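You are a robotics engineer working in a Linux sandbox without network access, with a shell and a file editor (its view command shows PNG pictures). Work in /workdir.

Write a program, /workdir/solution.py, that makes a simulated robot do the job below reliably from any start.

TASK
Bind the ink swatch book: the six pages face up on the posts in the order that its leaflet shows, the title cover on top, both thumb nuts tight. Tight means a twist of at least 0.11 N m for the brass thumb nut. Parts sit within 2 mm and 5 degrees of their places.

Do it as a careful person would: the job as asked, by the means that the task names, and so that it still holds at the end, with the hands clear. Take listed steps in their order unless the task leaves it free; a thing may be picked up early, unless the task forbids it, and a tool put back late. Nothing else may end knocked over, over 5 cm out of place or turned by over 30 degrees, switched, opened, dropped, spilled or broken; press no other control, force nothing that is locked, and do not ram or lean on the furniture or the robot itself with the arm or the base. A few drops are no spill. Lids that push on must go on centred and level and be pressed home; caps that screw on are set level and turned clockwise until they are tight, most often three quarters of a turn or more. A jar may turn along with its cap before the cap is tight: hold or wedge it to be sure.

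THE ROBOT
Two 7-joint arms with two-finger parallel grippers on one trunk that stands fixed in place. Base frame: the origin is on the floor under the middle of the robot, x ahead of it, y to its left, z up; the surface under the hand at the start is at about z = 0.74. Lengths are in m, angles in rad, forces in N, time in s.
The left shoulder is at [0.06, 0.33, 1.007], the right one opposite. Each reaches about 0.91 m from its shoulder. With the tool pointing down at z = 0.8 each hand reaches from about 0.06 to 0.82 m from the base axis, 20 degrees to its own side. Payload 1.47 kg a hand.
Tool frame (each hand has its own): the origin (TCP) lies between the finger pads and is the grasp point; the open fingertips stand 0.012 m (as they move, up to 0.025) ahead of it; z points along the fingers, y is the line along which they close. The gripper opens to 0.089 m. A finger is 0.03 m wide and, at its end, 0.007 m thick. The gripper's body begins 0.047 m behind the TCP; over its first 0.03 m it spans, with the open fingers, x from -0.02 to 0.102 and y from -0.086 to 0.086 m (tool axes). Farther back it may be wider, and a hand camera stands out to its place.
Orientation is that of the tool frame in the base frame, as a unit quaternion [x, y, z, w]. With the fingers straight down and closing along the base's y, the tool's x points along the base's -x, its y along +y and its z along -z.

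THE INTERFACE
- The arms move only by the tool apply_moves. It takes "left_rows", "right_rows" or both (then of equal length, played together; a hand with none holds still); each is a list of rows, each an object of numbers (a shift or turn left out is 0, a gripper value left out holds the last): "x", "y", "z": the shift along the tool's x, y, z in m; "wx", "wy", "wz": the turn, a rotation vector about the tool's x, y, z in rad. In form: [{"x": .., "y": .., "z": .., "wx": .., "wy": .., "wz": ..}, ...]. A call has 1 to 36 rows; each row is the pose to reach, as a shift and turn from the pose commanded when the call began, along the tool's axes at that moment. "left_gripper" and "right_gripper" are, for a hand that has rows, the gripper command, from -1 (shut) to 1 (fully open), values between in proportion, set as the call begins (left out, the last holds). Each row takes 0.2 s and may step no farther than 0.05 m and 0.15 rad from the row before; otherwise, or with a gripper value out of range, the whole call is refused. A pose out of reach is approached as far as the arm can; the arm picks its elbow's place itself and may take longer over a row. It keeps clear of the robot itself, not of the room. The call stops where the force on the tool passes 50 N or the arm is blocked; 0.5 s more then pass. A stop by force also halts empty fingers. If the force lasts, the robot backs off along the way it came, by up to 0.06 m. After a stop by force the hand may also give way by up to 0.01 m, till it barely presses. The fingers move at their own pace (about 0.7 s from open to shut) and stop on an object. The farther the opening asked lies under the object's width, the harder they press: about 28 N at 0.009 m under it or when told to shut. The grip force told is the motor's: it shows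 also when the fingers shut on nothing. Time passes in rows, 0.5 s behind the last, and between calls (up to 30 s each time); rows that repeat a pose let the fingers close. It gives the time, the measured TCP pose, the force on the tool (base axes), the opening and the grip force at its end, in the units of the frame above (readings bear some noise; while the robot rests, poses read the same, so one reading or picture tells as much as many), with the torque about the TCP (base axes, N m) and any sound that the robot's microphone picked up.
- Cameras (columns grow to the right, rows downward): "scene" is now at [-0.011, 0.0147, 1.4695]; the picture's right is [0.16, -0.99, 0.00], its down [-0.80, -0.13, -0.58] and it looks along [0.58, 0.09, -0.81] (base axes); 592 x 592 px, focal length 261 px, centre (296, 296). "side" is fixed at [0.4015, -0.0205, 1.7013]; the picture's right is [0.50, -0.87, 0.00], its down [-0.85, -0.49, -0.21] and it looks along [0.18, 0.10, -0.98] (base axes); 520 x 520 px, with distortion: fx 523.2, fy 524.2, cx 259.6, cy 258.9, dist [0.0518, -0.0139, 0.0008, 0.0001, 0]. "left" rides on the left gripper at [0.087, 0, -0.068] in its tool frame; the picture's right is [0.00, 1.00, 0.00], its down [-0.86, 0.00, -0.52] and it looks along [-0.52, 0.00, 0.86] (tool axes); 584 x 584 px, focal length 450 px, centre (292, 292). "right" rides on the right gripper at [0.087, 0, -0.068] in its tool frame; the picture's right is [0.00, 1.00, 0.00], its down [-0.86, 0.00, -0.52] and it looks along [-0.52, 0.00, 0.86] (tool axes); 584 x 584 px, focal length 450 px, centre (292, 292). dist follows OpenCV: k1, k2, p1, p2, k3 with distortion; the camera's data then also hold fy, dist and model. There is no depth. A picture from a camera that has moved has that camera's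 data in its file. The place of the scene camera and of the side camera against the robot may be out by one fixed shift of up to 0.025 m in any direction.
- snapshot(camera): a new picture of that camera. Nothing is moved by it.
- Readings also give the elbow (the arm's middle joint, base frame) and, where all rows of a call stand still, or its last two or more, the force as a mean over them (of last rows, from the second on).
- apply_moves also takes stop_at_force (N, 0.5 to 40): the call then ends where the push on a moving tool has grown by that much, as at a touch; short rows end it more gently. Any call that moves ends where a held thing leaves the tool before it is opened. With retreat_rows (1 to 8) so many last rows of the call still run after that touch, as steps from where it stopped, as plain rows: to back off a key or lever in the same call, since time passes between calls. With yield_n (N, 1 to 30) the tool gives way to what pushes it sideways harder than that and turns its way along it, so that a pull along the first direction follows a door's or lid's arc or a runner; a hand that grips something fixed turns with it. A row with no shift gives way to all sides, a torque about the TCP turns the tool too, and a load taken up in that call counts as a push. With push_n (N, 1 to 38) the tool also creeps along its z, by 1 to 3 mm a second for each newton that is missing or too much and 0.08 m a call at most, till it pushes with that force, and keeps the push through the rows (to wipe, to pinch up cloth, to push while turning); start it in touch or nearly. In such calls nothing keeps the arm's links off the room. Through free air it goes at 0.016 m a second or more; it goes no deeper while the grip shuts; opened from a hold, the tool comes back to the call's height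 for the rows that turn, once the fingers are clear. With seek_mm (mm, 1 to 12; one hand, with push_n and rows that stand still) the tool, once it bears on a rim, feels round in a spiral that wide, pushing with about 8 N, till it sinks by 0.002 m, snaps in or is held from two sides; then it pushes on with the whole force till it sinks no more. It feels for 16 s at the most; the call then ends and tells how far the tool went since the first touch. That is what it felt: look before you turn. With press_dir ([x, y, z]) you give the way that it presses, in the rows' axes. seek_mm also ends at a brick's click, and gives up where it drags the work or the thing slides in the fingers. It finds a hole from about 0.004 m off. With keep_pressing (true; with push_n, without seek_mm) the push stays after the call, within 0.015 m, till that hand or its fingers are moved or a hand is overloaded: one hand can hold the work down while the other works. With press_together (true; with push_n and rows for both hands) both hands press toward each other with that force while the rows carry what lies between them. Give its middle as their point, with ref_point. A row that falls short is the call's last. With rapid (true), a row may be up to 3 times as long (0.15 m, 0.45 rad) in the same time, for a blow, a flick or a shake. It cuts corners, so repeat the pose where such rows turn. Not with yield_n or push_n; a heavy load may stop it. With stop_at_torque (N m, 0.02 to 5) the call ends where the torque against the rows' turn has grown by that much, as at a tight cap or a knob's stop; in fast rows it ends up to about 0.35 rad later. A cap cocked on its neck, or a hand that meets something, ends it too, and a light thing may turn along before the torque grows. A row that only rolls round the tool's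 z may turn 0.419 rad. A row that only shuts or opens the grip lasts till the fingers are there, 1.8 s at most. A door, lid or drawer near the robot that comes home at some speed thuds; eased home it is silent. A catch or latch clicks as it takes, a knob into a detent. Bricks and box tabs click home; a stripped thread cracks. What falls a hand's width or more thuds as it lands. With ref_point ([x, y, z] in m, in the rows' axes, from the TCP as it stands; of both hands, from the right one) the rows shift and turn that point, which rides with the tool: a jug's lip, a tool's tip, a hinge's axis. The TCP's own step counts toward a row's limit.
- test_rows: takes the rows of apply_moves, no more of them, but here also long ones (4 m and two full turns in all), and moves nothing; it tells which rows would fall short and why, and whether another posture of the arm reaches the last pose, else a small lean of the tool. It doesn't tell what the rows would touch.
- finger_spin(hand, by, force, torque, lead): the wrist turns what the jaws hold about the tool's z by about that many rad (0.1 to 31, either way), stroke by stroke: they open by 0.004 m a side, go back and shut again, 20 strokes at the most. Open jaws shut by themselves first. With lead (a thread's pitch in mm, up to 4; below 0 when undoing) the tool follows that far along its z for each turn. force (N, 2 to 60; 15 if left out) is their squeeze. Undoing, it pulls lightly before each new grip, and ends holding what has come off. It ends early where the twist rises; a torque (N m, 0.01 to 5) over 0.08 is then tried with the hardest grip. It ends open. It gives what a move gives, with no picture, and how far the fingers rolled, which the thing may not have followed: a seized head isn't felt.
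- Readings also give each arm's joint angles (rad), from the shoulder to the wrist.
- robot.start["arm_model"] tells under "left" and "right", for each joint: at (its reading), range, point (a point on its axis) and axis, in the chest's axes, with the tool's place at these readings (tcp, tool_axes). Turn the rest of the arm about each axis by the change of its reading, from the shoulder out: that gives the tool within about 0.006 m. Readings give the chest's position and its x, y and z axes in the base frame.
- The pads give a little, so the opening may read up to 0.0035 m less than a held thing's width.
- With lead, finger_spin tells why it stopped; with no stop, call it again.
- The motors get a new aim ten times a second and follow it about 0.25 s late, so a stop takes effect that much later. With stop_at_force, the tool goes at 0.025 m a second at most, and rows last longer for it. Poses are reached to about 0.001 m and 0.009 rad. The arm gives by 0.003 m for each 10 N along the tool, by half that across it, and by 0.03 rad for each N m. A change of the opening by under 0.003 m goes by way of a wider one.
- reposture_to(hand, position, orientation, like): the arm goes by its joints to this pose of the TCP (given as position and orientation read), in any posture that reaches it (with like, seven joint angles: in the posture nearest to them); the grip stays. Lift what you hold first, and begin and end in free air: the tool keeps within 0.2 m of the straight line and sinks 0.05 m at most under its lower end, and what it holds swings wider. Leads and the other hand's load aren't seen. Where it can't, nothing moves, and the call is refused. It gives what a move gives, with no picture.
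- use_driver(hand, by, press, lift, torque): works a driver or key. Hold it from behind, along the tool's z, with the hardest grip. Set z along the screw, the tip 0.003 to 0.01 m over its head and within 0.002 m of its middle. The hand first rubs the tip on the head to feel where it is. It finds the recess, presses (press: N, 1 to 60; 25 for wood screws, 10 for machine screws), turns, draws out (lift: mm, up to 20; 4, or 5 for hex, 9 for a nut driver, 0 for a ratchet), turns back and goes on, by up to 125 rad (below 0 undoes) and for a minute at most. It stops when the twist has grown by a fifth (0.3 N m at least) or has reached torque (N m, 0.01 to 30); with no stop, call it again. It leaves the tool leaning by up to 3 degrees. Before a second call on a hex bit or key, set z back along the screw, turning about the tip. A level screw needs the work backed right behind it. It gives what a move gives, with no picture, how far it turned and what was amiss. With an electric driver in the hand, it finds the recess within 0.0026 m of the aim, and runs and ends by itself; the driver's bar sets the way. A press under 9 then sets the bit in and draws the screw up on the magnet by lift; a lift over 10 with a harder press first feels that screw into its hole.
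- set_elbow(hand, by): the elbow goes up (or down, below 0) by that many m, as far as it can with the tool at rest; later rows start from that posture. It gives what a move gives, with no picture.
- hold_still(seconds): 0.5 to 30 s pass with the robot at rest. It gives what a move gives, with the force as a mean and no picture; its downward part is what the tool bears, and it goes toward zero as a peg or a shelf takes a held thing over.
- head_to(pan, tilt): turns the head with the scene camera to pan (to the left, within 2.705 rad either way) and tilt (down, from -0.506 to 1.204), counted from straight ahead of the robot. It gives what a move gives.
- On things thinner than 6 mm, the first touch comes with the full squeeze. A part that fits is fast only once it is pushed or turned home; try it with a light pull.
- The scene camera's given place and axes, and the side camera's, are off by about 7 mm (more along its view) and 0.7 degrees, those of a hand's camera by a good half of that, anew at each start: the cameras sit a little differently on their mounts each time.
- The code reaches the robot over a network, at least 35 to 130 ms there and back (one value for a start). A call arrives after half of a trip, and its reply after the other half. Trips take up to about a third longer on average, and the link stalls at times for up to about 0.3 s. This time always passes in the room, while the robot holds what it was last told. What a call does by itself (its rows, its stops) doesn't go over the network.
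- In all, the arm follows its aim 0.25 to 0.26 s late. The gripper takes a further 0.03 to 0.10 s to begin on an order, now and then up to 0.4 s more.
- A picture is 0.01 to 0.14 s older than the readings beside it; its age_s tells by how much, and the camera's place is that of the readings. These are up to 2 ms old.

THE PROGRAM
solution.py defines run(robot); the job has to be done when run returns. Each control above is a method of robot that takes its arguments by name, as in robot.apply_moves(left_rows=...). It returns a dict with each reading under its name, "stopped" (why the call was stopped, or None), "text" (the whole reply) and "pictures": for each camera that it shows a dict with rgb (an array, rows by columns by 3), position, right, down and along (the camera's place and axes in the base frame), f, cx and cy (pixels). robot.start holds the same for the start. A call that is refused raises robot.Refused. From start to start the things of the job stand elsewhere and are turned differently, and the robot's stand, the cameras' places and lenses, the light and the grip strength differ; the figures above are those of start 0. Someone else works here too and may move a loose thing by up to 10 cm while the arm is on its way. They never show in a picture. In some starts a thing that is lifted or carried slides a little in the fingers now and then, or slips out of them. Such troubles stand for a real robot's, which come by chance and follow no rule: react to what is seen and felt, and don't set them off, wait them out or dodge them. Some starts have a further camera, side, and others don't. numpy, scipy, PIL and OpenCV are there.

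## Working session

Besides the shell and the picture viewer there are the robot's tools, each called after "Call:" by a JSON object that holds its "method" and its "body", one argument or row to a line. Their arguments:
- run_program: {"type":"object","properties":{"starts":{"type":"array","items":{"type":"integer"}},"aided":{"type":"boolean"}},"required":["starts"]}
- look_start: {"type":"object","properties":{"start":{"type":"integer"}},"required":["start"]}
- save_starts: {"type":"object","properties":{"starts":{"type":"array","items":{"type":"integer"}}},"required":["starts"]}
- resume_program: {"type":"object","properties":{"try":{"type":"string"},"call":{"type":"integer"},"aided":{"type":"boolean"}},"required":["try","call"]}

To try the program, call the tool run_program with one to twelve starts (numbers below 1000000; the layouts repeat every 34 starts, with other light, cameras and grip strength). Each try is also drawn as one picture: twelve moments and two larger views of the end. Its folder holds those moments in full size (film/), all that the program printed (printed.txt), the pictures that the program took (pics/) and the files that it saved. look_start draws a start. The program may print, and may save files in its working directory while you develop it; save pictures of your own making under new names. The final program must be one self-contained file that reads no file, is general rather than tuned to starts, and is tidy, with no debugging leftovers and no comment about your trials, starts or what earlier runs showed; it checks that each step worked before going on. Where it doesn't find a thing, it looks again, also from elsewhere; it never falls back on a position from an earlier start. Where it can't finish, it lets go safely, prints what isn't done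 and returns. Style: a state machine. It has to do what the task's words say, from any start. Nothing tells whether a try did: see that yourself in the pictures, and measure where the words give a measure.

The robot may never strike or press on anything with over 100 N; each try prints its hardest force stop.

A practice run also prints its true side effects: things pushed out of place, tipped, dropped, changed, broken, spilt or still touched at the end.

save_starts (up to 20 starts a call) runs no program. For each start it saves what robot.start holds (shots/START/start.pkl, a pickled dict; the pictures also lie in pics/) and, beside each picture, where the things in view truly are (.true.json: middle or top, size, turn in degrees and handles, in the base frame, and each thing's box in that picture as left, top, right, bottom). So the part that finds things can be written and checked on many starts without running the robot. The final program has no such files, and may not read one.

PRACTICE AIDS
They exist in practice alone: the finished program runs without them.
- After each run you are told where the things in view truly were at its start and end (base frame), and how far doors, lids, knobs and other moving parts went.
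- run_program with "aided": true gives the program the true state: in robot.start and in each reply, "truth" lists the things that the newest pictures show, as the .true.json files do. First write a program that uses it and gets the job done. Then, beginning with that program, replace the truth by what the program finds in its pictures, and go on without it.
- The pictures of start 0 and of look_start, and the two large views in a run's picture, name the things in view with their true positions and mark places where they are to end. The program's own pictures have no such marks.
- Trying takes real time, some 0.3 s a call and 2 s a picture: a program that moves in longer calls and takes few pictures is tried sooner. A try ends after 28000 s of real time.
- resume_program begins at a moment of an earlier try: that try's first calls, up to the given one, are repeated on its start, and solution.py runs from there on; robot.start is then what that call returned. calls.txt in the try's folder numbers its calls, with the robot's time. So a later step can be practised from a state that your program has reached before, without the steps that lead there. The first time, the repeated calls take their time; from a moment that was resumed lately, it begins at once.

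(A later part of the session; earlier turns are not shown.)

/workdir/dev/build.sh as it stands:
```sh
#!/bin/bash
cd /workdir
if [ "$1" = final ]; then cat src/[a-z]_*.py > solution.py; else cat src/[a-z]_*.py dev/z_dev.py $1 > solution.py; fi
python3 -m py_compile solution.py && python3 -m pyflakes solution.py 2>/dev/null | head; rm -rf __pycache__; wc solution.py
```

```bash
cd /workdir && sed -n 1,290p src/h_binder.py
```

```text
# ---------------------------------------------------------------- the job
State = enum.Enum("State", "STAND_BY SURVEY READ_LEAFLET CALIBRATE_HAND CHOOSE "
                           "FIND_SHEET PICK_SHEET PUSH_SHEET THREAD_SHEET BACK_OFF LAY_SHEET_DOWN CHECK_SHEET PRESS_SHEET FIND_POSTS "
                           "FIND_NUT PICK_NUT LAY_NUT_DOWN SET_NUT SPIN_NUT TIGHTEN INSPECT RECOVER GIVE_UP CLEAR")
MOST_TRIES = 20                            # of one state for one part
HOVER = 0.035
TOUCH = 3.5                                # N, the push at which a careful move ends
PUSH = 8.0                                 # N, the most with which a sheet is pushed along
THREADING_ASIDE = np.vstack([np.zeros((2, 3)), 0.0012 * ring(4)])       # where to aim, try by try
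SQUEEZE = 0.012                            # how much less than a thing's width the fingers are told to close to


class Binder(Worker):
    """The state machine. Each state is the method of its name, and returns the state that follows."""

    def __init__(self, robot):
        super().__init__(robot)
        self.order = None                  # the names of the sheets, from the bottom up
        self.calibrated = []
        self.seated = [False, False]       # for each post, whether its nut has been run down
        self.tight = [False, False]
        self.job = None                    # the name of the sheet, or the index of the post, that is being worked on
        self.nut = None                    # the loose nut that is meant for that post
        self.grip = None                   # the pose of the held thing in the tool frame
        self.width = None
        self.rest_pitch = None             # the tool's pitch at which the held nut is to be laid down
        self.posts_seen_by = None
        self.failed = []                   # tool poses of grasps that did not hold
        self.pushed = []                   # pushes that the sheet has had where it lies
        self.tries = collections.Counter()         # of each state for each job
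        self.lately = collections.Counter()        # of each state since the part was chosen or last picked up
        self.trouble = None

    def run(self):
        state = State.STAND_BY
        while state:
            state = self.step(state)

    def step(self, state):
        self.tries[state, self.job] += 1
        self.lately[state] += 1
        if self.tries[state, self.job] > MOST_TRIES * (3 if state in (State.CHOOSE, State.RECOVER) else 1):
            self.trouble = f"{state.name} was tried too often" + (f" (last: {self.trouble})" if self.trouble else "")
            state = State.GIVE_UP
        try:
            return getattr(self, state.name.lower())()
        except Exception as trouble:       # a Trouble, a refused call or a failed fit: the hand is made safe alike
            self.trouble = trouble
            return {State.GIVE_UP: State.CLEAR, State.CLEAR: None}.get(state, State.RECOVER)

    def start_afresh(self):
        self.failed, self.pushed = [], []
        self.lately.clear()

    # ------------------------------------------------------------ getting to know the table
    def stand_by(self):
        for hand, spot in zip(self.rig.hands, OVERVIEW_SPOTS):
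            if not hand.reposture(overview_pose(*spot)):
                raise Trouble("an arm does not get over the table")
        return State.SURVEY

    def survey(self):
        scene, views, covers = self.scene, [], []
        for view in self.overviews():
            views.append(view)
            sheets = self.sheets_in(view)
            scene.sheets.update(sheets)
            if sheets:
                covers += filter(None, [find_cover(view, level(view.on_level(view.centre, cover_level(sheets))), 0.75)])
            if len(views) > 1 and covers and len(scene.sheets) > len(INKS):
                break
        if not covers or len(scene.sheets) < 3:
            raise Trouble("the kit is not to be seen")
        scene.set_board(max(covers, key=lambda cover: cover.support))
        scene.leaflet_foot = leaflet_foot(views, scene.board)
        for hand in self.hands:
            hand.parking.p[1] = scene.board.p[1] + hand.side * (BOARD_SIZE[0] / 2 + 0.05)
        for view in views:
            self.note_nuts(view)
        return State.CHOOSE

    def read_leaflet(self):
        plane = self.scene.leaflet(LEAFLET_LEAN) @ Pose([0, 0.18, 0])
        for yaw, hand in itertools.product((30, 50, 15), self.hands):
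            pose = aim(plane.place([0, 0.045, 0]), 0.58, downward(hand.side * yaw * DEG, 15 * DEG, hand.side * 30 * DEG))
            if self.scene.effort(hand, pose) < math.inf:
                self.use(hand)
                self.go(pose, MAX_OPENING)
                inks = read_leaflet(hand.look(), plane)
                if inks:
                    self.order = inks + [TITLE]
                    return State.CHOOSE
        raise Trouble("the leaflet can't be read")

    def calibrate_hand(self):
        scene = self.scene
        self.use(next(hand for hand in self.hands if hand not in self.calibrated))
        sheets = self.calibrate()
        cover = sheets and self.measure_cover(level([*scene.cover.pose.p[:2], cover_level(sheets)], scene.cover.pose.yaw), ON_A_LEVEL)
        if not cover:
            raise Trouble("the camera can't be calibrated")
        shift = scene.cover.pose.p - cover.pose.p if self.calibrated else np.zeros(3)
        if not self.calibrated:
            scene.set_board(cover)
        self.hand.shift_frame(shift)
        for name, sheet in sheets.items():
            scene.sheets[name] = Sheet(name, sheet.pose.shifted(shift))
        self.calibrated.append(self.hand)
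        for sheet in scene.sheets.values():
            scene.put_riser_under(sheet)
        return State.CHOOSE

    def choose(self):
        scene = self.scene
        self.start_afresh()
        if self.order is None:
            return State.READ_LEAFLET
        if len(self.calibrated) < len(self.hands):
            return State.CALIBRATE_HAND
        if len(scene.bound) < len(self.order):
            self.job = self.order[len(scene.bound)]
            return State.PICK_SHEET if self.job in scene.sheets else State.FIND_SHEET
        if not all(self.seated):
            self.job = self.seated.index(False)
            return State.SPIN_NUT if scene.on_post[self.job] else State.FIND_NUT
        if not all(self.tight):
            self.job = self.tight.index(False)
            return State.TIGHTEN
        return State.INSPECT

    # ------------------------------------------------------------ the sheets
    def find_sheet(self):
        scene = self.scene
        last = scene.sheets.pop(self.job, None)
        near = (last or scene.cover).pose.p
        angles = [(180, -25), (90, -25), (270, -25)]
        for view in itertools.chain(self.looks_at(near, 0.27, angles[:1]), self.looks_at(near, 0.22, angles[1:]), self.overviews(near)):
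            scene.sheets.update(self.sheets_in(view, self.job))
            sheet = scene.sheets.get(self.job)
            if sheet:
                if last is None or gap(sheet.pose, last.pose) > 0.015:
                    self.failed, self.pushed = [], []
                return State.CHECK_SHEET if scene.threaded(sheet) else State.PICK_SHEET
        raise Trouble(f"the {self.job} sheet is not to be seen")

    def pick_sheet(self):
        scene, name = self.scene, self.job
        daring = self.lately[State.PUSH_SHEET] > 2
        grasp = plan_sheet_grasp(scene, scene.sheets[name], self.hands, self.failed, daring)
        if grasp is None or len(self.failed) > 1:
            self.trouble = f"the {name} sheet can't be grasped where it lies"
            return State.PUSH_SHEET if self.lately[State.FIND_SHEET] else State.FIND_SHEET
        self.use(grasp.hand)
        hand = self.hand
        self.go(grasp.pose.raised(HOVER), grasp.opening)
        view = hand.look()
        sheet = refit_sheet(name, scene.sheets[name].pose, [view], 0.55 if self.lately[State.FIND_SHEET] == 0 else 0.3)
        if sheet is None or sheet.read_name(view) not in (name, None):
            self.failed.append(grasp.pose)
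            return State.FIND_SHEET
        scene.sheets[name] = sheet
        if not self.tries[State.FIND_SHEET, name]:
            scene.put_riser_under(sheet)
        first, grasp = grasp, plan_sheet_grasp(scene, sheet, [hand], self.failed, daring, grasp.pose)
        if grasp is None or gap(grasp.pose, first.pose) > 0.02:
            return State.PICK_SHEET
        if not self.close_on(grasp):
            return State.FIND_SHEET
        self.grip = hand.pose.inverse() @ scene.sheets.pop(name).pose
        self.failed.append(grasp.pose)
        hand.travel(hand.pose.raised(0.03))
        self.see_held_sheet()
        self.start_afresh()
        return State.THREAD_SHEET

    def push_sheet(self):
        """Push a sheet that has fallen badly to where it can be grasped."""
        self.failed = []
        push = plan_push(self.scene, self.scene.sheets[self.job], self.hands, self.pushed)
        if push is None:
            return State.FIND_SHEET
        self.pushed.append(push)
        self.use(push.hand)
        hand = self.hand
        self.go(push.pose.raised(HOVER), 0.0)
        hand.lower(push.pose.raised(-0.003 * push.touch), TOUCH, 0.008)
        if hand.pose.p[2] < push.pose.p[2] + 0.002:
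            start = hand.pose
            hand.move(start.raised(-0.0008 * push.touch), start.raised(-0.0008 * push.touch).shifted(push.shift), step=0.004, stop_at_force=PUSH)
            hand.move(hand.pose.shifted(0.4 * (start.p - hand.pose.p)), step=0.004, stop_at_force=PUSH)
        hand.travel(hand.pose.raised(HOVER))
        return State.FIND_SHEET

    def close_on(self, grasp):
        """Go down to a grasp and close the fingers. Returns whether they hold a thing of the right width."""
        hand = self.hand
        hand.travel(grasp.pose.raised(HOVER / 2), opening=grasp.opening if abs(grasp.opening - hand.opening) > 0.003 else None)
        hand.lower(grasp.pose.raised(-0.006 * grasp.touch), TOUCH, 0.008)
        if hand.pose.p[2] < grasp.pose.p[2] + 0.004:
            hand.set_opening(grasp.width - SQUEEZE)
            if hand.holds(grasp.width):
                self.width = grasp.width
                return True
            hand.set_opening(grasp.opening)
        self.failed.append(grasp.pose)
        hand.travel(hand.pose.raised(HOVER))
        return False

    def see_held_sheet(self):
        """Take a picture and bring the grip up to date. Returns the sheet's pose."""
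        view = self.hand.look()
        guesses = [view.tool @ self.grip @ level([x, 0, 0], yaw) for x in (0, -0.01, 0.01) for yaw in (0, -0.2, 0.2, -0.35, 0.35)]
        fits = (refit_sheet(self.job, guess, [view], 0.3) for guess in guesses)
        sheet = next(filter(None, fits), None) if self.hand.holds(self.width) else None
        if sheet is None:
            raise Trouble(f"the {self.job} sheet is not seen in the hand")
        self.grip = view.tool.inverse() @ sheet.pose
        return sheet.pose

    def sheet_load(self):
        x, y, z = sheet_size(self.job)
        return self.grip.place(grid(np.linspace(-x / 2, x / 2, 5), [-y / 2, y / 2], [-z]))

    def thread_sheet(self):
        scene, hand, name = self.scene, self.hand, self.job
        holes = HOLES - UP * sheet_size(name)[2]
        posts = np.array([scene.post(0), scene.post(1)])
        aside = THREADING_ASIDE[self.lately[State.BACK_OFF] % len(THREADING_ASIDE)]
        for over in (TRAVEL_GAP, 0.003, 0.003, 0.003, 0.003):
            seat = threading_pose(scene, hand, name, self.grip, self.width)[1]
            if seat is None:
                return State.LAY_SHEET_DOWN
            above = seat.raised(scene.post_top + over - (seat @ self.grip).place(holes)[:, 2].min())
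            self.go(above.shifted(aside), load=self.sheet_load())
            miss = self.see_held_sheet().place(holes) - posts - aside
            if over < TRAVEL_GAP and np.linalg.norm(miss[:, :2], axis=1).max() < 0.0008:
                break
        seat = threading_pose(scene, hand, name, self.grip, self.width)[1] or seat
        stopped = hand.lower(seat.shifted(aside), TOUCH, 0.02)
        if not hand.holds(self.width):
            raise Trouble(stopped)
        if stopped and (hand.pose @ self.grip).place(holes)[:, 2].max() > scene.post_top - 0.003:
            return State.BACK_OFF
        self.let_go()
        return State.CHECK_SHEET

    def back_off(self):
        """Lift a sheet whose holes have missed the posts."""
        self.hand.travel(self.hand.pose.raised(TRAVEL_GAP))
        self.see_held_sheet()
        return State.THREAD_SHEET if self.lately[State.BACK_OFF] < len(THREADING_ASIDE) else State.LAY_SHEET_DOWN

    def let_go(self):
        """Open the fingers, note where the held thing now is, and rise."""
        hand = self.hand
        self.note_held_thing()
        hand.set_opening(self.width + SQUEEZE)
        hand.travel(hand.pose.raised(HOVER))

    def note_held_thing(self):
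        """Hand the held thing back to the scene, at the place under the hand."""
        pose, self.grip = self.hand.pose @ self.grip, None
        if self.job in self.order:
            self.scene.sheets[self.job] = Sheet(self.job, pose.raised(sheet_size(self.job)[2] - self.scene.heights(pose.p)))
        else:
            self.nut = Nut(pose.raised(NUT_FOOT - self.scene.heights(pose.p)))
            self.scene.nuts.append(self.nut)

    def lay_sheet_down(self):
        pose = sheet_rest_pose(self.scene, self.hand, self.job, self.grip, self.width)
        if pose is None:
            pose = self.hand.pose.raised(-self.scene.heights(self.hand.pose.place(self.sheet_load())).min())
        self.go(pose.raised(0.015), load=self.sheet_load())
        self.hand.lower(pose, TOUCH)
        self.let_go()
        return State.FIND_POSTS if self.lately[State.BACK_OFF] > 1 else State.FIND_SHEET

    def check_sheet(self):
        """Make sure that the right sheet lies flat on the stack, with the posts through its holes."""
        scene, name = self.scene, self.job
        seat, presses = scene.seat(name), self.lately[State.PRESS_SHEET]
        here = [self.hand.look()] if np.linalg.norm(self.hand.pose.p - seat.p) < 0.09 else []
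        views = itertools.chain(here, self.looks_at(seat.p, 0.17, [(90, -10), (270, -10)]))
        fits = ((refit_sheet(name, guess, [view]), view) for view in views for guess in (seat, scene.sheets[name].pose))
        sheet, view = next(((sheet, view) for sheet, view in fits
                            if sheet and sheet.support > CLEARLY_SEEN and sheet.read_name(view) in (name, None)), (None, None))
        if sheet is None or not scene.threaded(sheet):
            return State.FIND_SHEET
```

```bash
cd /workdir && sed -n 290,560p src/h_binder.py
```

```text
            return State.FIND_SHEET
        scene.sheets[name] = sheet
        high = (sheet.pose.place(HOLES) - seat.place(HOLES))[:, 2].max()
        if high > (0.005 if presses else 0.0022) or sheet.pose.tilt > 2.5 * DEG:
            return State.PRESS_SHEET if presses < 2 + self.lately[State.PUSH_SHEET] else State.PICK_SHEET
        posts = refit_cover(scene.cover.pose, [view], SHIFTED, scene.stack + sheet.size[2])
        doubt = posts.support < 0.65 or gap(posts.pose, scene.cover.pose) > 0.003 or self.lately[State.BACK_OFF] > 1
        if doubt and not self.lately[State.FIND_POSTS]:
            return State.FIND_POSTS
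        scene.bound.append(scene.sheets.pop(name).name)
        return State.CHOOSE

    def find_posts(self):
        """Measure anew where the posts stand, since the board may have been shifted."""
        scene = self.scene
        threaded = scene.threaded(scene.sheets[self.job])
        cover = self.measure_cover(scene.cover.pose, SHIFTED, scene.stack + threaded * sheet_size(self.job)[2])
        if cover is None:
            raise Trouble("the posts are not to be seen")
        scene.cover = cover
        return State.CHECK_SHEET if threaded else State.FIND_SHEET

    def press_sheet(self):
        """Push a sheet that hangs on the posts down with the shut fingers, between the posts."""
        scene = self.scene
        spot = scene.seat(self.job).place(HOLES.mean(axis=0) * 0.8)
        options = [(0.6 * rank + abs(pitch) / 20, hand, downward(scene.cover.pose.yaw + yaw * DEG, pitch * DEG))
                   for (rank, hand), yaw, pitch in itertools.product(enumerate(self.hands), (90, 270), (0, -10, -20))]

        def assess(hand, R):
            pose = Pose(spot - R[:, 2] * tip_reach(0), R)
            return scene.effort(hand, pose), (hand, pose)
        hand, pose = cheapest(options, assess)
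        self.use(hand)
        self.go(pose.raised(POST_HEIGHT + 0.005), 0.0)
        hand.lower(pose.raised(-0.002), 6)
        hand.travel(pose.raised(POST_HEIGHT + 0.07))
        return State.CHECK_SHEET

    # ------------------------------------------------------------ the nuts
    def find_nut(self):
        scene = self.scene
        searches = itertools.chain(self.looks_at(self.nut.pose.p, 0.3, [(180, -25)]) if self.nut else [],
                                   self.overviews(self.nut and self.nut.pose.p))
        while True:
            for guess in sorted(scene.nuts, key=lambda nut: (nut is not self.nut, np.linalg.norm(nut.pose.p - scene.post(self.job)))):
                nut = self.measure_loose_nut(guess.pose.p)
                scene.nuts.remove(guess)
                post = nut and scene.post_under(nut)
                if post is not None:
                    scene.on_post[post], self.nut = scene.on_post[post] or nut, None
                    return State.CHOOSE
                if nut:
                    scene.nuts = [nut] + [other for other in scene.nuts if other not in scene.nuts_near(nut.pose.p, 1.3 * NUT_RADIUS)]
                    self.nut = nut
                    return State.PICK_NUT
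                if guess is self.nut:
                    break
            view = next(searches, None)
            if view is None:
                raise Trouble("no loose nut is to be seen")
            self.note_nuts(view)

    def pick_nut(self):
        scene, nut = self.scene, self.nut
        grasp = plan_nut_grasp(scene, nut, self.hands, self.job, self.failed) or plan_nut_rescue(scene, nut, self.hands, self.failed)
        if grasp is None:
            self.trouble = "a nut can't be grasped where it lies"
            self.nut = next((other for other in scene.nuts if other is not nut), nut)
            return State.FIND_NUT
        self.use(grasp.hand)
        hand = self.hand
        if self.tries[State.PICK_NUT, self.job] == 1 or self.posts_seen_by is not hand:
            scene.cover = self.measure_cover(scene.cover.pose, HARDLY_MOVED, scene.stack) or scene.cover
            self.posts_seen_by = hand
        self.go(grasp.pose.raised(HOVER), grasp.opening)
        view = hand.look()
        seen = best_nut([nut.pose], [view], (0.005, 0.005, 0.00003, 0.002, 0.002, 0.002))
        if seen.support < 0.5 / (1 + len(self.failed)):
            self.failed.append(grasp.pose)
            return State.FIND_NUT
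        if not self.close_on(grasp._replace(pose=grasp.pose.shifted(seen.pose.p - nut.pose.p))):
            self.note_nuts(view, 1.3 * NUT_RADIUS)
            return State.FIND_NUT
        view = hand.look()
        held = best_nut([seen.pose], [view], (0.002, 0.002, 0.00003, 0.002, 0.002, 0.002))
        self.grip = view.tool.inverse() @ (held if held.support > 0.5 else seen).pose
        self.rest_pitch = grasp.then
        scene.nuts.remove(nut)
        hand.travel(hand.pose.raised(0.03))
        if not hand.holds(self.width):
            raise Trouble("the nut has slipped out of the fingers")
        self.lately.clear()
        return State.SET_NUT if grasp.then is None else State.LAY_NUT_DOWN

    def see_held_nut(self):
        """Take a picture and bring the grip up to date. Returns the nut's pose."""
        view = self.hand.look()
        last = view.tool @ self.grip
        nut = best_nut([last], [view], (0.0002, 0.0002, 0.0002, 0.002, 0.002, 0.002))
        if nut.support < 0.55 or np.linalg.norm(nut.pose.p - last.p) > 0.0008:
            starts = [last.shifted(view.tool.R[:, 0] * x - UP * z) for x in (-0.003, 0, 0.003) for z in (0, 0.002, 0.004)]
            nut = best_nut(starts, [view], (0.0002, 0.0002, 0.002, 0.02, 0.02, 0.02), last)
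            self.grip = view.tool.inverse() @ nut.pose
        if nut.support < 0.4 or not self.hand.holds(self.width):
            self.grip = view.tool.inverse() @ last
            raise Trouble("the nut is not seen in the hand")
        return view.tool @ self.grip

    def nut_load(self):
        return self.grip.p + 1.1 * NUT_RADIUS * np.vstack([np.eye(3), -np.eye(3)])

    def lay_nut_down(self):
        upright = np.clip(upright_pitch(self.grip.R[:, 2]), -60 * DEG, 20 * DEG)
        pose = nut_rest_pose(self.scene, self.hand, self.grip, upright if self.rest_pitch is None else self.rest_pitch)[1]
        if pose is None:
            pose = self.hand.pose.raised(-self.scene.heights(self.hand.pose.place(self.nut_load())).min())
        self.go(pose.raised(0.015), load=self.nut_load())
        self.hand.lower(pose.raised(-0.003), TOUCH, 0.012)
        self.let_go()
        return State.FIND_NUT

    def set_nut(self):
        scene, hand, index = self.scene, self.hand, self.job
        tip = scene.post(index)
        pose = nut_on_post_pose(scene, hand, index, self.grip, -0.2 * NUT_SLIDE)[1]
        if pose is None:
            return State.LAY_NUT_DOWN
        for over in (TRAVEL_GAP, 0.003, 0.003, 0.003, 0.003):
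            R = swing(pose.R @ self.grip.R[:, 2], UP) @ pose.R
            pose = Pose(tip + UP * NUT_FOOT - R @ self.grip.p, R)
            self.go(pose.raised(over), load=self.nut_load())
            miss = self.see_held_nut().place(-UP * NUT_FOOT) - tip
            if over < TRAVEL_GAP and np.linalg.norm(miss[:2]) < 0.0007:
                break

        def sunk():
            return tip[2] + NUT_FOOT - (hand.pose @ self.grip).p[2]
        hand.lower(pose.raised(-NUT_SLIDE - 0.002), TOUCH, 0.02)
        if sunk() < 0.6 * NUT_SLIDE:
            hand.play([hand.pose] * 3, push_n=8, seek_mm=3, press_dir=(-hand.pose.R[2]).tolist())
        self.see_held_nut()
        if sunk() < 0.6 * NUT_SLIDE:
            hand.travel(hand.pose.raised(TRAVEL_GAP))
            return State.SET_NUT
        self.let_go()
        scene.nuts.remove(self.nut)
        scene.on_post[index] = Nut(Pose(tip + UP * (NUT_FOOT - NUT_SLIDE)))
        return State.SPIN_NUT

    def reach_round_nut(self):
        """Put the open fingers round the nut on the post. Returns the tool's axes, or None if no nut is there."""
        scene, index = self.scene, self.job
        plan = plan_turning(scene, self.hands, scene.on_post[index].pose.p)
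        if plan is None:
            raise Trouble("a post is out of reach")
        hand, R = plan
        self.use(hand)
        self.go(round_nut(scene.on_post[index].pose.p, R).raised(0.02), NUT_OPENING)
        self.nut, scene.on_post[index] = scene.on_post[index], self.nut_on_post(index, [hand.look()])
        if scene.on_post[index] is None:
            self.seated[index] = False
            scene.nuts.append(self.nut)
            return None
        self.nut = None
        if hand.lower(round_nut(scene.on_post[index].pose.p, R), 4):
            raise Trouble("the fingers don't get round a nut")
        return R

    def turn_by_strokes(self, R, strokes):
        """Turn the nut with the whole arm, pressing lightly. Returns why the turning was stopped, or None."""
        hand, middle = self.hand, self.scene.on_post[self.job].pose.p

        def arc(start, end):
            return [round_nut(middle, R, angle) for angle in np.linspace(start, end, math.ceil(abs(end - start) / 0.13) + 1)[1:]]
        for stroke in range(strokes):
            if hand.play(arc(-STROKE / 2 if stroke else 0, STROKE / 2)):
                raise Trouble("the fingers don't get round a nut")
            hand.set_opening(2 * NUT_RADIUS - SQUEEZE)
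            if not hand.holds(2 * NUT_RADIUS):
                raise Trouble("the fingers don't hold the nut")
            stopped = hand.play(arc(STROKE / 2, -STROKE / 2), stop_at_torque=NUT_TORQUE, push_n=3, press_dir=(-hand.pose.R[2]).tolist())
            hand.set_opening(NUT_OPENING)
            if stopped:
                return stopped
            middle = middle - UP * STROKE / (2 * math.pi) * THREAD_PITCH_MM / 1000
        return None

    def spin_nut(self):
        """Run the nut down: with the wrist alone if the hand can stand upright over it."""
        R, hand = self.reach_round_nut(), self.hand
        if R is None:
            return State.FIND_NUT
        if slope(-R[:, 2]) < DEG:
            stopped = hand.act("finger_spin", hand=hand.name, by=31.0, force=15, torque=NUT_TORQUE, lead=THREAD_PITCH_MM)["stopped"]
        else:
            stopped = self.turn_by_strokes(R, 6)
        self.seated[self.job] = "torque" in (stopped or "")
        hand.travel(hand.pose.raised(0.02))
        return State.CHOOSE

    def tighten(self):
        """With both nuts run down, turn this one till the twist at the wrist says that it is tight."""
        R, hand = self.reach_round_nut(), self.hand
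        if R is None:
            return State.FIND_NUT
        self.tight[self.job] = "torque" in (self.turn_by_strokes(R, 6) or "")
        hand.travel(hand.pose.raised(0.02))
        return State.CHOOSE

    # ------------------------------------------------------------ the end
    def inspect(self):
        """Make sure that both nuts sit right down on the title cover."""
        scene = self.scene
        top = scene.cover.pose.raised(scene.stack).p
        views = list(self.looks_at(top, 0.19, [(90, 0), (180, 0), (270, 0)]))
        for index in (0, 1):
            nut = self.nut_on_post(index, views)
            if nut is None or nut.pose.p[2] > top[2] + NUT_FOOT + 0.002:
                self.seated[index] = self.tight[index] = False
        return State.CLEAR if all(self.tight) else State.CHOOSE

    def recover(self):
        """Get the hand free, and go on from what it still holds."""
        hand = self.hand
        if self.grip is not None and not hand.holds(self.width):
            self.note_held_thing()
        if self.grip is None and hand.read("grip_force") > 5:
            hand.set_opening(hand.opening + SQUEEZE)
        height = max(0.0, hand.parking.p[2] - hand.pose.p[2])
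        if isinstance(self.trouble, Stuck):
            hand.move(hand.pose.raised(height))
            hand.reposture(hand.parking)
        elif not ("blocked" in str(self.trouble) and hand.reposture(hand.pose.raised(min(height, JOINT_SAG)))):
            hand.move(hand.pose.raised(min(height, 0.03)))
        if self.scene.cover is None:
            return State.STAND_BY
        if self.grip is not None and self.job in self.order:
            return State.THREAD_SHEET if self.lately[State.RECOVER] < 3 else State.LAY_SHEET_DOWN
        if self.grip is not None:
            return State.SET_NUT if self.lately[State.RECOVER] < 3 and self.rest_pitch is None else State.LAY_NUT_DOWN
        if self.order and self.job in self.order[len(self.scene.bound):]:
            return State.FIND_SHEET
        return State.CHOOSE

    def give_up(self):
        sheets = [name for name in self.order or (*INKS, TITLE) if name not in self.scene.bound]
        print(f"Not done ({self.trouble}). Sheets not bound: {', '.join(sheets) or 'none'}. Nuts not tight: {self.tight.count(False)}.")
        if self.grip is not None and self.job in self.order:
            self.lay_sheet_down()
        elif self.grip is not None:
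            self.lay_nut_down()
        return State.CLEAR

    def clear(self):
        if self.hand.read("grip_force") > 5:
            self.hand.set_opening(self.hand.opening + SQUEEZE)
        for hand in self.hands:
            self.park(hand)


def run(robot):
    Binder(robot).run()
```

```bash
cd /workdir && dev/build.sh dev/ex11.py && ls runs | tail -3
```

```text
  2330  13953 118998 solution.py
021_start299
021_start301
021_start302
```

Call:
{"method": "run_program", "body": {
  "starts": [308,324,316,329,335,336,320,327,323,333,318,314],
  "aided": true
}}

```text
start 308: the program ran to its end; ended at 1353 s after 633 calls; force stops 0; side effects: none; picture: runs/022_start308/film.png
truly, at the start (base frame, m): black swatch page middle [0.59, -0.13, 0.761], turned 3.0 degrees; purple swatch page middle [0.59, 0.185, 0.761], turned -2.0 degrees; blue swatch page middle [0.59, -0.215, 0.761], turned 178.0 degrees; teal swatch page middle [0.59, 0.355, 0.761], turned 1.0 degrees; green swatch page middle [0.59, 0.27, 0.761], turned -178.0 degrees; red swatch page middle [0.59, -0.045, 0.761], turned -3.0 degrees; title cover middle [0.71, 0.15, 0.761], turned -93.0 degrees; brass thumb nut middle [0.532, 0.124, 0.757], turned -163.0 degrees; brass thumb nut middle [0.737, 0.294, 0.757], turned -104.0 degrees; post cover middle [0.6, 0.07, 0.767], turned -90.0 degrees; grey project board middle [0.635, 0.07, 0.75], turned -90.0 degrees
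truly, at the end (base frame, m): black swatch page middle [0.602, 0.069, 0.756], turned -90.0 degrees; purple swatch page middle [0.602, 0.07, 0.759], turned -90.0 degrees; blue swatch page middle [0.603, 0.07, 0.761], turned -89.0 degrees; teal swatch page middle [0.603, 0.07, 0.764], turned -90.0 degrees; green swatch page middle [0.603, 0.07, 0.766], turned -90.0 degrees; red swatch page middle [0.603, 0.07, 0.768], turned -90.0 degrees; title cover middle [0.603, 0.07, 0.771], turned -89.0 degrees; brass thumb nut middle [0.619, 0.102, 0.778], turned -82.0 degrees; brass thumb nut middle [0.62, 0.038, 0.778], turned -29.0 degrees; address label middle [0.576, 0.76, 0.815], turned -90.0 degrees; label feeder middle [0.616, 0.76, 0.777], turned -90.0 degrees; post cover middle [0.602, 0.07, 0.767], turned -89.0 degrees; grey project board middle [0.637, 0.069, 0.75], turned -90.0 degrees

start 324: the program ran to its end; ended at 1182 s after 539 calls; force stops 0; side effects: none; picture: runs/022_start324/film.png
truly, at the start (base frame, m): black swatch page middle [0.59, -0.13, 0.761], turned 3.0 degrees; purple swatch page middle [0.59, 0.185, 0.761], turned -2.0 degrees; blue swatch page middle [0.59, -0.215, 0.761], turned 178.0 degrees; teal swatch page middle [0.59, 0.355, 0.761], turned 1.0 degrees; green swatch page middle [0.59, 0.27, 0.761], turned -178.0 degrees; red swatch page middle [0.59, -0.045, 0.761], turned -3.0 degrees; title cover middle [0.71, 0.15, 0.761], turned -93.0 degrees; brass thumb nut middle [0.486, -0.198, 0.745], turned -102.0 degrees; brass thumb nut middle [0.73, -0.102, 0.757], turned 33.0 degrees; post cover middle [0.6, 0.07, 0.767], turned -90.0 degrees; grey project board middle [0.635, 0.07, 0.75], turned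 -90.0 degrees
truly, at the end (base frame, m): black swatch page middle [0.599, 0.071, 0.756], turned -90.0 degrees; purple swatch page middle [0.599, 0.07, 0.759], turned -90.0 degrees; blue swatch page middle [0.599, 0.07, 0.761], turned -90.0 degrees; teal swatch page middle [0.599, 0.07, 0.764], turned -90.0 degrees; green swatch page middle [0.599, 0.07, 0.766], turned -90.0 degrees; red swatch page middle [0.599, 0.07, 0.768], turned -90.0 degrees; title cover middle [0.599, 0.07, 0.771], turned -90.0 degrees; brass thumb nut middle [0.617, 0.038, 0.778], turned -14.0 degrees; brass thumb nut middle [0.616, 0.102, 0.778], turned -6.0 degrees; address label middle [0.575, 0.76, 0.815], turned -90.0 degrees; label feeder middle [0.616, 0.76, 0.777], turned -90.0 degrees; post cover middle [0.6, 0.07, 0.767], turned -89.0 degrees; grey project board middle [0.635, 0.07, 0.75], turned -90.0 degrees

start 316: the program ran to its end; ended at 749 s after 358 calls; force stops 0; side effects: none; picture: runs/022_start316/film.png
truly, at the start (base frame, m): black swatch page middle [0.59, -0.13, 0.761], turned 3.0 degrees; purple swatch page middle [0.59, 0.185, 0.761], turned -2.0 degrees; blue swatch page middle [0.59, -0.215, 0.761], turned 178.0 degrees; teal swatch page middle [0.59, 0.355, 0.761], turned 1.0 degrees; green swatch page middle [0.59, 0.27, 0.761], turned -178.0 degrees; red swatch page middle [0.59, -0.045, 0.761], turned -3.0 degrees; title cover middle [0.71, 0.15, 0.761], turned -93.0 degrees; brass thumb nut middle [0.769, -0.03, 0.748], turned 100.0 degrees; brass thumb nut middle [0.516, 0.056, 0.757], turned -166.0 degrees; post cover middle [0.6, 0.07, 0.767], turned -90.0 degrees; grey project board middle [0.635, 0.07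, 0.75], turned -90.0 degrees
truly, at the end (base frame, m): black swatch page middle [0.6, 0.069, 0.756], turned -90.0 degrees; purple swatch page middle [0.601, 0.069, 0.759], turned -90.0 degrees; blue swatch page middle [0.601, 0.069, 0.761], turned -90.0 degrees; teal swatch page middle [0.601, 0.07, 0.764], turned -90.0 degrees; green swatch page middle [0.601, 0.071, 0.766], turned -90.0 degrees; red swatch page middle [0.556, 0.084, 0.762], turned -90.0 degrees; title cover middle [0.71, 0.15, 0.761], turned -93.0 degrees; brass thumb nut middle [0.769, -0.03, 0.748], turned 100.0 degrees; brass thumb nut middle [0.516, 0.056, 0.757], turned -166.0 degrees; address label middle [0.575, 0.76, 0.815], turned -90.0 degrees; label feeder middle [0.616, 0.76, 0.777], turned -90.0 degrees; post cover middle [0.601, 0.07, 0.767], turned -90.0 degrees; grey project board middle [0.635, 0.07, 0.75], turned -90.0 degrees
Not done (PICK_SHEET was tried too often (last: the red sheet can't be grasped where it lies)). Sheets not bound: red, title. Nuts not tight: 2.

start 329: the program ran to its end; ended at 1253 s after 597 calls; force stops 0; side effects: none; picture: runs/022_start329/film.png
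truly, at the start (base frame, m): black swatch page middle [0.64, -0.13, 0.761], turned 3.0 degrees; purple swatch page middle [0.64, 0.185, 0.761], turned -2.0 degrees; blue swatch page middle [0.64, -0.215, 0.761], turned 178.0 degrees; teal swatch page middle [0.64, 0.355, 0.761], turned 1.0 degrees; green swatch page middle [0.64, 0.27, 0.761], turned -178.0 degrees; red swatch page middle [0.64, -0.045, 0.761], turned -3.0 degrees; title cover middle [0.76, 0.15, 0.761], turned -93.0 degrees; brass thumb nut middle [0.537, -0.196, 0.745], turned 147.0 degrees; brass thumb nut middle [0.515, -0.073, 0.745], turned -74.0 degrees; post cover middle [0.65, 0.07, 0.767], turned -90.0 degrees; grey project board middle [0.685, 0.07, 0.75], turned -90.0 degrees
truly, at the end (base frame, m): black swatch page middle [0.649, 0.069, 0.756], turned -90.0 degrees; purple swatch page middle [0.649, 0.069, 0.759], turned -90.0 degrees; blue swatch page middle [0.649, 0.069, 0.761], turned -90.0 degrees; teal swatch page middle [0.65, 0.069, 0.764], turned -90.0 degrees; green swatch page middle [0.649, 0.069, 0.766], turned -90.0 degrees; red swatch page middle [0.649, 0.069, 0.768], turned -90.0 degrees; title cover middle [0.649, 0.069, 0.771], turned -90.0 degrees; brass thumb nut middle [0.667, 0.038, 0.778], turned 30.0 degrees; brass thumb nut middle [0.666, 0.102, 0.778], turned -54.0 degrees; address label middle [0.626, 0.76, 0.815], turned -90.0 degrees; label feeder middle [0.666, 0.76, 0.777], turned -90.0 degrees; post cover middle [0.65, 0.07, 0.767], turned -90.0 degrees

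start 335: the program ran to its end; ended at 1481 s after 664 calls; force stops 0; side effects: none; picture: runs/022_start335/film.png
truly, at the start (base frame, m): black swatch page middle [0.69, -0.13, 0.761], turned 3.0 degrees; purple swatch page middle [0.69, 0.185, 0.761], turned -2.0 degrees; blue swatch page middle [0.69, -0.215, 0.761], turned 178.0 degrees; teal swatch page middle [0.69, 0.355, 0.761], turned 1.0 degrees; green swatch page middle [0.69, 0.27, 0.761], turned -178.0 degrees; red swatch page middle [0.69, -0.045, 0.761], turned -3.0 degrees; title cover middle [0.81, 0.15, 0.761], turned -93.0 degrees; brass thumb nut middle [0.78, -0.165, 0.757], turned -40.0 degrees; brass thumb nut middle [0.618, -0.227, 0.757], turned -90.0 degrees; post cover middle [0.7, 0.07, 0.767], turned -90.0 degrees; grey project board middle [0.735, 0.07, 0.75], turned -90.0 degrees
truly, at the end (base frame, m): black swatch page middle [0.7, 0.069, 0.756], turned -90.0 degrees; purple swatch page middle [0.7, 0.07, 0.759], turned -90.0 degrees; blue swatch page middle [0.7, 0.07, 0.761], turned -90.0 degrees; teal swatch page middle [0.7, 0.069, 0.764], turned -90.0 degrees; green swatch page middle [0.7, 0.07, 0.766], turned -90.0 degrees; red swatch page middle [0.7, 0.07, 0.768], turned -90.0 degrees; title cover middle [0.7, 0.07, 0.771], turned -90.0 degrees; brass thumb nut middle [0.717, 0.101, 0.778], turned -25.0 degrees; brass thumb nut middle [0.871, 0.047, 0.745], turned -47.0 degrees; address label middle [0.676, 0.76, 0.815], turned -90.0 degrees; label feeder middle [0.716, 0.76, 0.777], turned -90.0 degrees
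Not done (FIND_NUT was tried too often (last: a nut can't be grasped where it lies)). Sheets not bound: none. Nuts not tight: 2.

start 336: the program ran to its end; ended at 1042 s after 484 calls; force stops 0; side effects: none; picture: runs/022_start336/film.png
truly, at the start (base frame, m): black swatch page middle [0.59, -0.13, 0.761], turned 3.0 degrees; purple swatch page middle [0.59, 0.185, 0.761], turned -2.0 degrees; blue swatch page middle [0.59, -0.215, 0.761], turned 178.0 degrees; teal swatch page middle [0.59, 0.355, 0.761], turned 1.0 degrees; green swatch page middle [0.59, 0.27, 0.761], turned -178.0 degrees; red swatch page middle [0.59, -0.045, 0.761], turned -3.0 degrees; title cover middle [0.71, 0.15, 0.761], turned -93.0 degrees; brass thumb nut middle [0.741, 0.02, 0.757], turned 168.0 degrees; brass thumb nut middle [0.772, 0.139, 0.745], turned -35.0 degrees; post cover middle [0.6, 0.07, 0.767], turned -90.0 degrees; grey project board middle [0.635, 0.07, 0.75], turned -90.0 degrees
truly, at the end (base frame, m): black swatch page middle [0.6, 0.07, 0.756], turned -89.0 degrees; purple swatch page middle [0.6, 0.07, 0.759], turned -89.0 degrees; blue swatch page middle [0.6, 0.07, 0.761], turned -89.0 degrees; teal swatch page middle [0.6, 0.07, 0.764], turned -89.0 degrees; green swatch page middle [0.6, 0.07, 0.766], turned -89.0 degrees; red swatch page middle [0.6, 0.07, 0.768], turned -89.0 degrees; title cover middle [0.6, 0.07, 0.771], turned -89.0 degrees; brass thumb nut middle [0.617, 0.102, 0.778], turned -96.0 degrees; brass thumb nut middle [0.617, 0.038, 0.778], turned -63.0 degrees; address label middle [0.575, 0.76, 0.815], turned -90.0 degrees; label feeder middle [0.616, 0.76, 0.777], turned -90.0 degrees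; post cover middle [0.6, 0.07, 0.767], turned -89.0 degrees; grey project board middle [0.635, 0.07, 0.75], turned -90.0 degrees

start 320: the program ran to its end; ended at 1214 s after 587 calls; force stops 0; side effects: none; picture: runs/022_start320/film.png
truly, at the start (base frame, m): black swatch page middle [0.54, -0.13, 0.761], turned 3.0 degrees; purple swatch page middle [0.54, 0.185, 0.761], turned -2.0 degrees; blue swatch page middle [0.54, -0.215, 0.761], turned 178.0 degrees; teal swatch page middle [0.54, 0.355, 0.761], turned 1.0 degrees; green swatch page middle [0.54, 0.27, 0.761], turned -178.0 degrees; red swatch page middle [0.54, -0.045, 0.761], turned -3.0 degrees; title cover middle [0.66, 0.15, 0.761], turned -93.0 degrees; brass thumb nut middle [0.722, 0.199, 0.745], turned -15.0 degrees; brass thumb nut middle [0.718, -0.022, 0.749], turned 115.0 degrees; post cover middle [0.55, 0.07, 0.767], turned -90.0 degrees; grey project board middle [0.585, 0.07, 0.75], turned -90.0 degrees
truly, at the end (base frame, m): black swatch page middle [0.55, 0.07, 0.756], turned -89.0 degrees; purple swatch page middle [0.549, 0.069, 0.759], turned -89.0 degrees; blue swatch page middle [0.55, 0.07, 0.761], turned -89.0 degrees; teal swatch page middle [0.55, 0.07, 0.764], turned -89.0 degrees; green swatch page middle [0.55, 0.07, 0.766], turned -89.0 degrees; red swatch page middle [0.55, 0.069, 0.768], turned -89.0 degrees; title cover middle [0.55, 0.07, 0.771], turned -89.0 degrees; brass thumb nut middle [0.566, 0.102, 0.778], turned -51.0 degrees; brass thumb nut middle [0.567, 0.038, 0.778], turned -105.0 degrees; address label middle [0.525, 0.76, 0.815], turned -90.0 degrees; label feeder middle [0.566, 0.76, 0.777], turned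 -90.0 degrees; swatch book leaflet middle [0.866, 0.17, 0.873], turned -87.0 degrees; post cover middle [0.55, 0.069, 0.767], turned -89.0 degrees; grey project board middle [0.585, 0.07, 0.75], turned -90.0 degrees

start 327: the program ran to its end; ended at 967 s after 426 calls; force stops 0; side effects: none; picture: runs/022_start327/film.png
truly, at the start (base frame, m): black swatch page middle [0.59, -0.13, 0.761], turned 3.0 degrees; purple swatch page middle [0.59, 0.185, 0.761], turned -2.0 degrees; blue swatch page middle [0.59, -0.215, 0.761], turned 178.0 degrees; teal swatch page middle [0.59, 0.355, 0.761], turned 1.0 degrees; green swatch page middle [0.59, 0.27, 0.761], turned -178.0 degrees; red swatch page middle [0.59, -0.045, 0.761], turned -3.0 degrees; title cover middle [0.71, 0.15, 0.761], turned -93.0 degrees; brass thumb nut middle [0.683, -0.248, 0.757], turned -120.0 degrees; brass thumb nut middle [0.499, 0.111, 0.75], turned 90.0 degrees; post cover middle [0.6, 0.07, 0.767], turned -90.0 degrees; grey project board middle [0.635, 0.07, 0.75], turned -90.0 degrees
truly, at the end (base frame, m): black swatch page middle [0.601, 0.07, 0.756], turned -89.0 degrees; purple swatch page middle [0.601, 0.07, 0.759], turned -89.0 degrees; blue swatch page middle [0.601, 0.07, 0.761], turned -89.0 degrees; teal swatch page middle [0.6, 0.07, 0.764], turned -89.0 degrees; green swatch page middle [0.601, 0.07, 0.766], turned -89.0 degrees; red swatch page middle [0.6, 0.07, 0.768], turned -90.0 degrees; title cover middle [0.6, 0.07, 0.771], turned -90.0 degrees; brass thumb nut middle [0.618, 0.038, 0.778], turned 103.0 degrees; brass thumb nut middle [0.617, 0.102, 0.778], turned -3.0 degrees; address label middle [0.575, 0.76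, 0.815], turned -90.0 degrees; label feeder middle [0.616, 0.76, 0.777], turned -90.0 degrees; post cover middle [0.6, 0.07, 0.767], turned -90.0 degrees; grey project board middle [0.635, 0.07, 0.75], turned -90.0 degrees

start 323: the program ran to its end; ended at 1067 s after 479 calls; force stops 0; side effects: none; picture: runs/022_start323/film.png
truly, at the start (base frame, m): black swatch page middle [0.54, -0.08, 0.761], turned 3.0 degrees; purple swatch page middle [0.54, 0.235, 0.761], turned -2.0 degrees; blue swatch page middle [0.54, -0.165, 0.761], turned 178.0 degrees; teal swatch page middle [0.54, 0.405, 0.761], turned 1.0 degrees; green swatch page middle [0.54, 0.32, 0.761], turned -178.0 degrees; red swatch page middle [0.54, 0.005, 0.761], turned -3.0 degrees; title cover middle [0.66, 0.2, 0.761], turned -93.0 degrees; brass thumb nut middle [0.489, 0.159, 0.757], turned -70.0 degrees; brass thumb nut middle [0.446, 0.047, 0.745], turned 13.0 degrees; post cover middle [0.55, 0.12, 0.767], turned -90.0 degrees; grey project board middle [0.585, 0.12, 0.75], turned -90.0 degrees; swatch book leaflet middle [0.848, 0.111, 0.873], turned -90.0 degrees
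truly, at the end (base frame, m): black swatch page middle [0.551, 0.12, 0.756], turned -89.0 degrees; purple swatch page middle [0.551, 0.12, 0.759], turned -89.0 degrees; blue swatch page middle [0.55, 0.12, 0.761], turned -89.0 degrees; teal swatch page middle [0.55, 0.12, 0.764], turned -89.0 degrees; green swatch page middle [0.551, 0.12, 0.766], turned -89.0 degrees; red swatch page middle [0.551, 0.12, 0.768], turned -89.0 degrees; title cover middle [0.55, 0.12, 0.771], turned -89.0 degrees; brass thumb nut middle [0.567, 0.152, 0.778], turned 24.0 degrees; brass thumb nut middle [0.567, 0.088, 0.778], turned -37.0 degrees; address label middle [0.525, 0.81, 0.815], turned -90.0 degrees; label feeder middle [0.566, 0.81, 0.777], turned -90.0 degrees; post cover middle [0.55, 0.12, 0.767], turned -89.0 degrees; grey project board middle [0.585, 0.12, 0.75], turned -90.0 degrees

start 333: the program ran to its end; ended at 1458 s after 732 calls; force stops 0; side effects: none; picture: runs/022_start333/film.png
truly, at the start (base frame, m): black swatch page middle [0.54, -0.08, 0.761], turned 3.0 degrees; purple swatch page middle [0.54, 0.235, 0.761], turned -2.0 degrees; blue swatch page middle [0.54, -0.165, 0.761], turned 178.0 degrees; teal swatch page middle [0.54, 0.405, 0.761], turned 1.0 degrees; green swatch page middle [0.54, 0.32, 0.761], turned -178.0 degrees; red swatch page middle [0.54, 0.005, 0.761], turned -3.0 degrees; title cover middle [0.66, 0.2, 0.761], turned -93.0 degrees; brass thumb nut middle [0.674, 0.037, 0.757], turned -164.0 degrees; brass thumb nut middle [0.49, 0.165, 0.757], turned 24.0 degrees; post cover middle [0.55, 0.12, 0.767], turned -90.0 degrees; grey project board middle [0.585, 0.12, 0.75], turned -90.0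 degrees
truly, at the end (base frame, m): black swatch page middle [0.55, 0.119, 0.756], turned -88.0 degrees; purple swatch page middle [0.55, 0.12, 0.759], turned -88.0 degrees; blue swatch page middle [0.55, 0.119, 0.761], turned -88.0 degrees; teal swatch page middle [0.55, 0.12, 0.764], turned -89.0 degrees; green swatch page middle [0.55, 0.12, 0.766], turned -89.0 degrees; red swatch page middle [0.55, 0.119, 0.768], turned -89.0 degrees; title cover middle [0.55, 0.12, 0.771], turned -89.0 degrees; brass thumb nut middle [0.567, 0.088, 0.778], turned -85.0 degrees; brass thumb nut middle [0.567, 0.152, 0.778], turned -7.0 degrees; address label middle [0.525, 0.81, 0.815], turned -90.0 degrees; label feeder middle [0.566, 0.81, 0.777], turned -90.0 degrees; post cover middle [0.55, 0.12, 0.767], turned -89.0 degrees; grey project board middle [0.585, 0.12, 0.75], turned -90.0 degrees

start 318: the program ran to its end; ended at 822 s after 550 calls; force stops 0; side effects: none; picture: runs/022_start318/film.png
truly, at the start (base frame, m): black swatch page middle [0.54, -0.23, 0.761], turned 3.0 degrees; purple swatch page middle [0.54, 0.085, 0.761], turned -2.0 degrees; blue swatch page middle [0.54, -0.315, 0.761], turned 178.0 degrees; teal swatch page middle [0.54, 0.255, 0.761], turned 1.0 degrees; green swatch page middle [0.54, 0.17, 0.761], turned -178.0 degrees; red swatch page middle [0.54, -0.145, 0.761], turned -3.0 degrees; title cover middle [0.66, 0.05, 0.761], turned -93.0 degrees; brass thumb nut middle [0.625, -0.134, 0.757], turned 86.0 degrees; brass thumb nut middle [0.453, -0.273, 0.75], turned -90.0 degrees; post cover middle [0.55, -0.03, 0.767], turned -90.0 degrees; grey project board middle [0.585, -0.03, 0.75],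 turned -90.0 degrees
truly, at the end (base frame, m): black swatch page middle [0.55, -0.03, 0.756], turned -90.0 degrees; purple swatch page middle [0.55, -0.029, 0.759], turned -90.0 degrees; blue swatch page middle [0.55, -0.03, 0.761], turned -90.0 degrees; teal swatch page middle [0.55, -0.029, 0.764], turned -90.0 degrees; green swatch page middle [0.549, -0.029, 0.766], turned -90.0 degrees; red swatch page middle [0.549, -0.03, 0.769], turned -90.0 degrees; title cover middle [0.543, -0.144, 0.761], turned -3.0 degrees; brass thumb nut middle [0.625, -0.134, 0.757], turned 86.0 degrees; brass thumb nut middle [0.453, -0.273, 0.75], turned -90.0 degrees; address label middle [0.525, 0.66, 0.815], turned -90.0 degrees; label feeder middle [0.566, 0.66, 0.777], turned -90.0 degrees; post cover middle [0.55, -0.03, 0.767], turned -90.0 degrees; grey project board middle [0.585, -0.03, 0.75], turned -90.0 degrees; swatch book leaflet middle [0.868, 0.068, 0.873], turned -87.0 degrees
Not done (THREAD_SHEET was tried too often (last: the posts are not to be seen)). Sheets not bound: title. Nuts not tight: 2.

start 314: the program ran to its end; ended at 1063 s after 459 calls; force stops 0; side effects: none; picture: runs/022_start314/film.png
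truly, at the start (base frame, m): black swatch page middle [0.59, -0.28, 0.761], turned 3.0 degrees; purple swatch page middle [0.59, 0.035, 0.761], turned -2.0 degrees; blue swatch page middle [0.59, -0.365, 0.761], turned 178.0 degrees; teal swatch page middle [0.59, 0.205, 0.761], turned 1.0 degrees; green swatch page middle [0.59, 0.12, 0.761], turned -178.0 degrees; red swatch page middle [0.59, -0.195, 0.761], turned -3.0 degrees; title cover middle [0.71, 0.0, 0.761], turned -93.0 degrees; brass thumb nut middle [0.667, -0.153, 0.757], turned 91.0 degrees; brass thumb nut middle [0.513, -0.141, 0.757], turned 61.0 degrees; post cover middle [0.6, -0.08, 0.767], turned -90.0 degrees; grey project board middle [0.635, -0.08, 0.75], turned -90.0 degrees
truly, at the end (base frame, m): black swatch page middle [0.6, -0.081, 0.756], turned -89.0 degrees; purple swatch page middle [0.6, -0.08, 0.759], turned -89.0 degrees; blue swatch page middle [0.6, -0.08, 0.761], turned -89.0 degrees; teal swatch page middle [0.6, -0.08, 0.764], turned -89.0 degrees; green swatch page middle [0.6, -0.08, 0.766], turned -89.0 degrees; red swatch page middle [0.6, -0.08, 0.768], turned -89.0 degrees; title cover middle [0.6, -0.08, 0.771], turned -89.0 degrees; brass thumb nut middle [0.617, -0.112, 0.778], turned 166.0 degrees; brass thumb nut middle [0.617, -0.048, 0.778], turned 40.0 degrees; address label middle [0.576, 0.61, 0.815], turned -90.0 degrees; label feeder middle [0.616, 0.61, 0.777], turned -90.0 degrees; post cover middle [0.6, -0.08, 0.767], turned -89.0 degrees; grey project board middle [0.635, -0.08, 0.75], turned -90.0 degrees
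```

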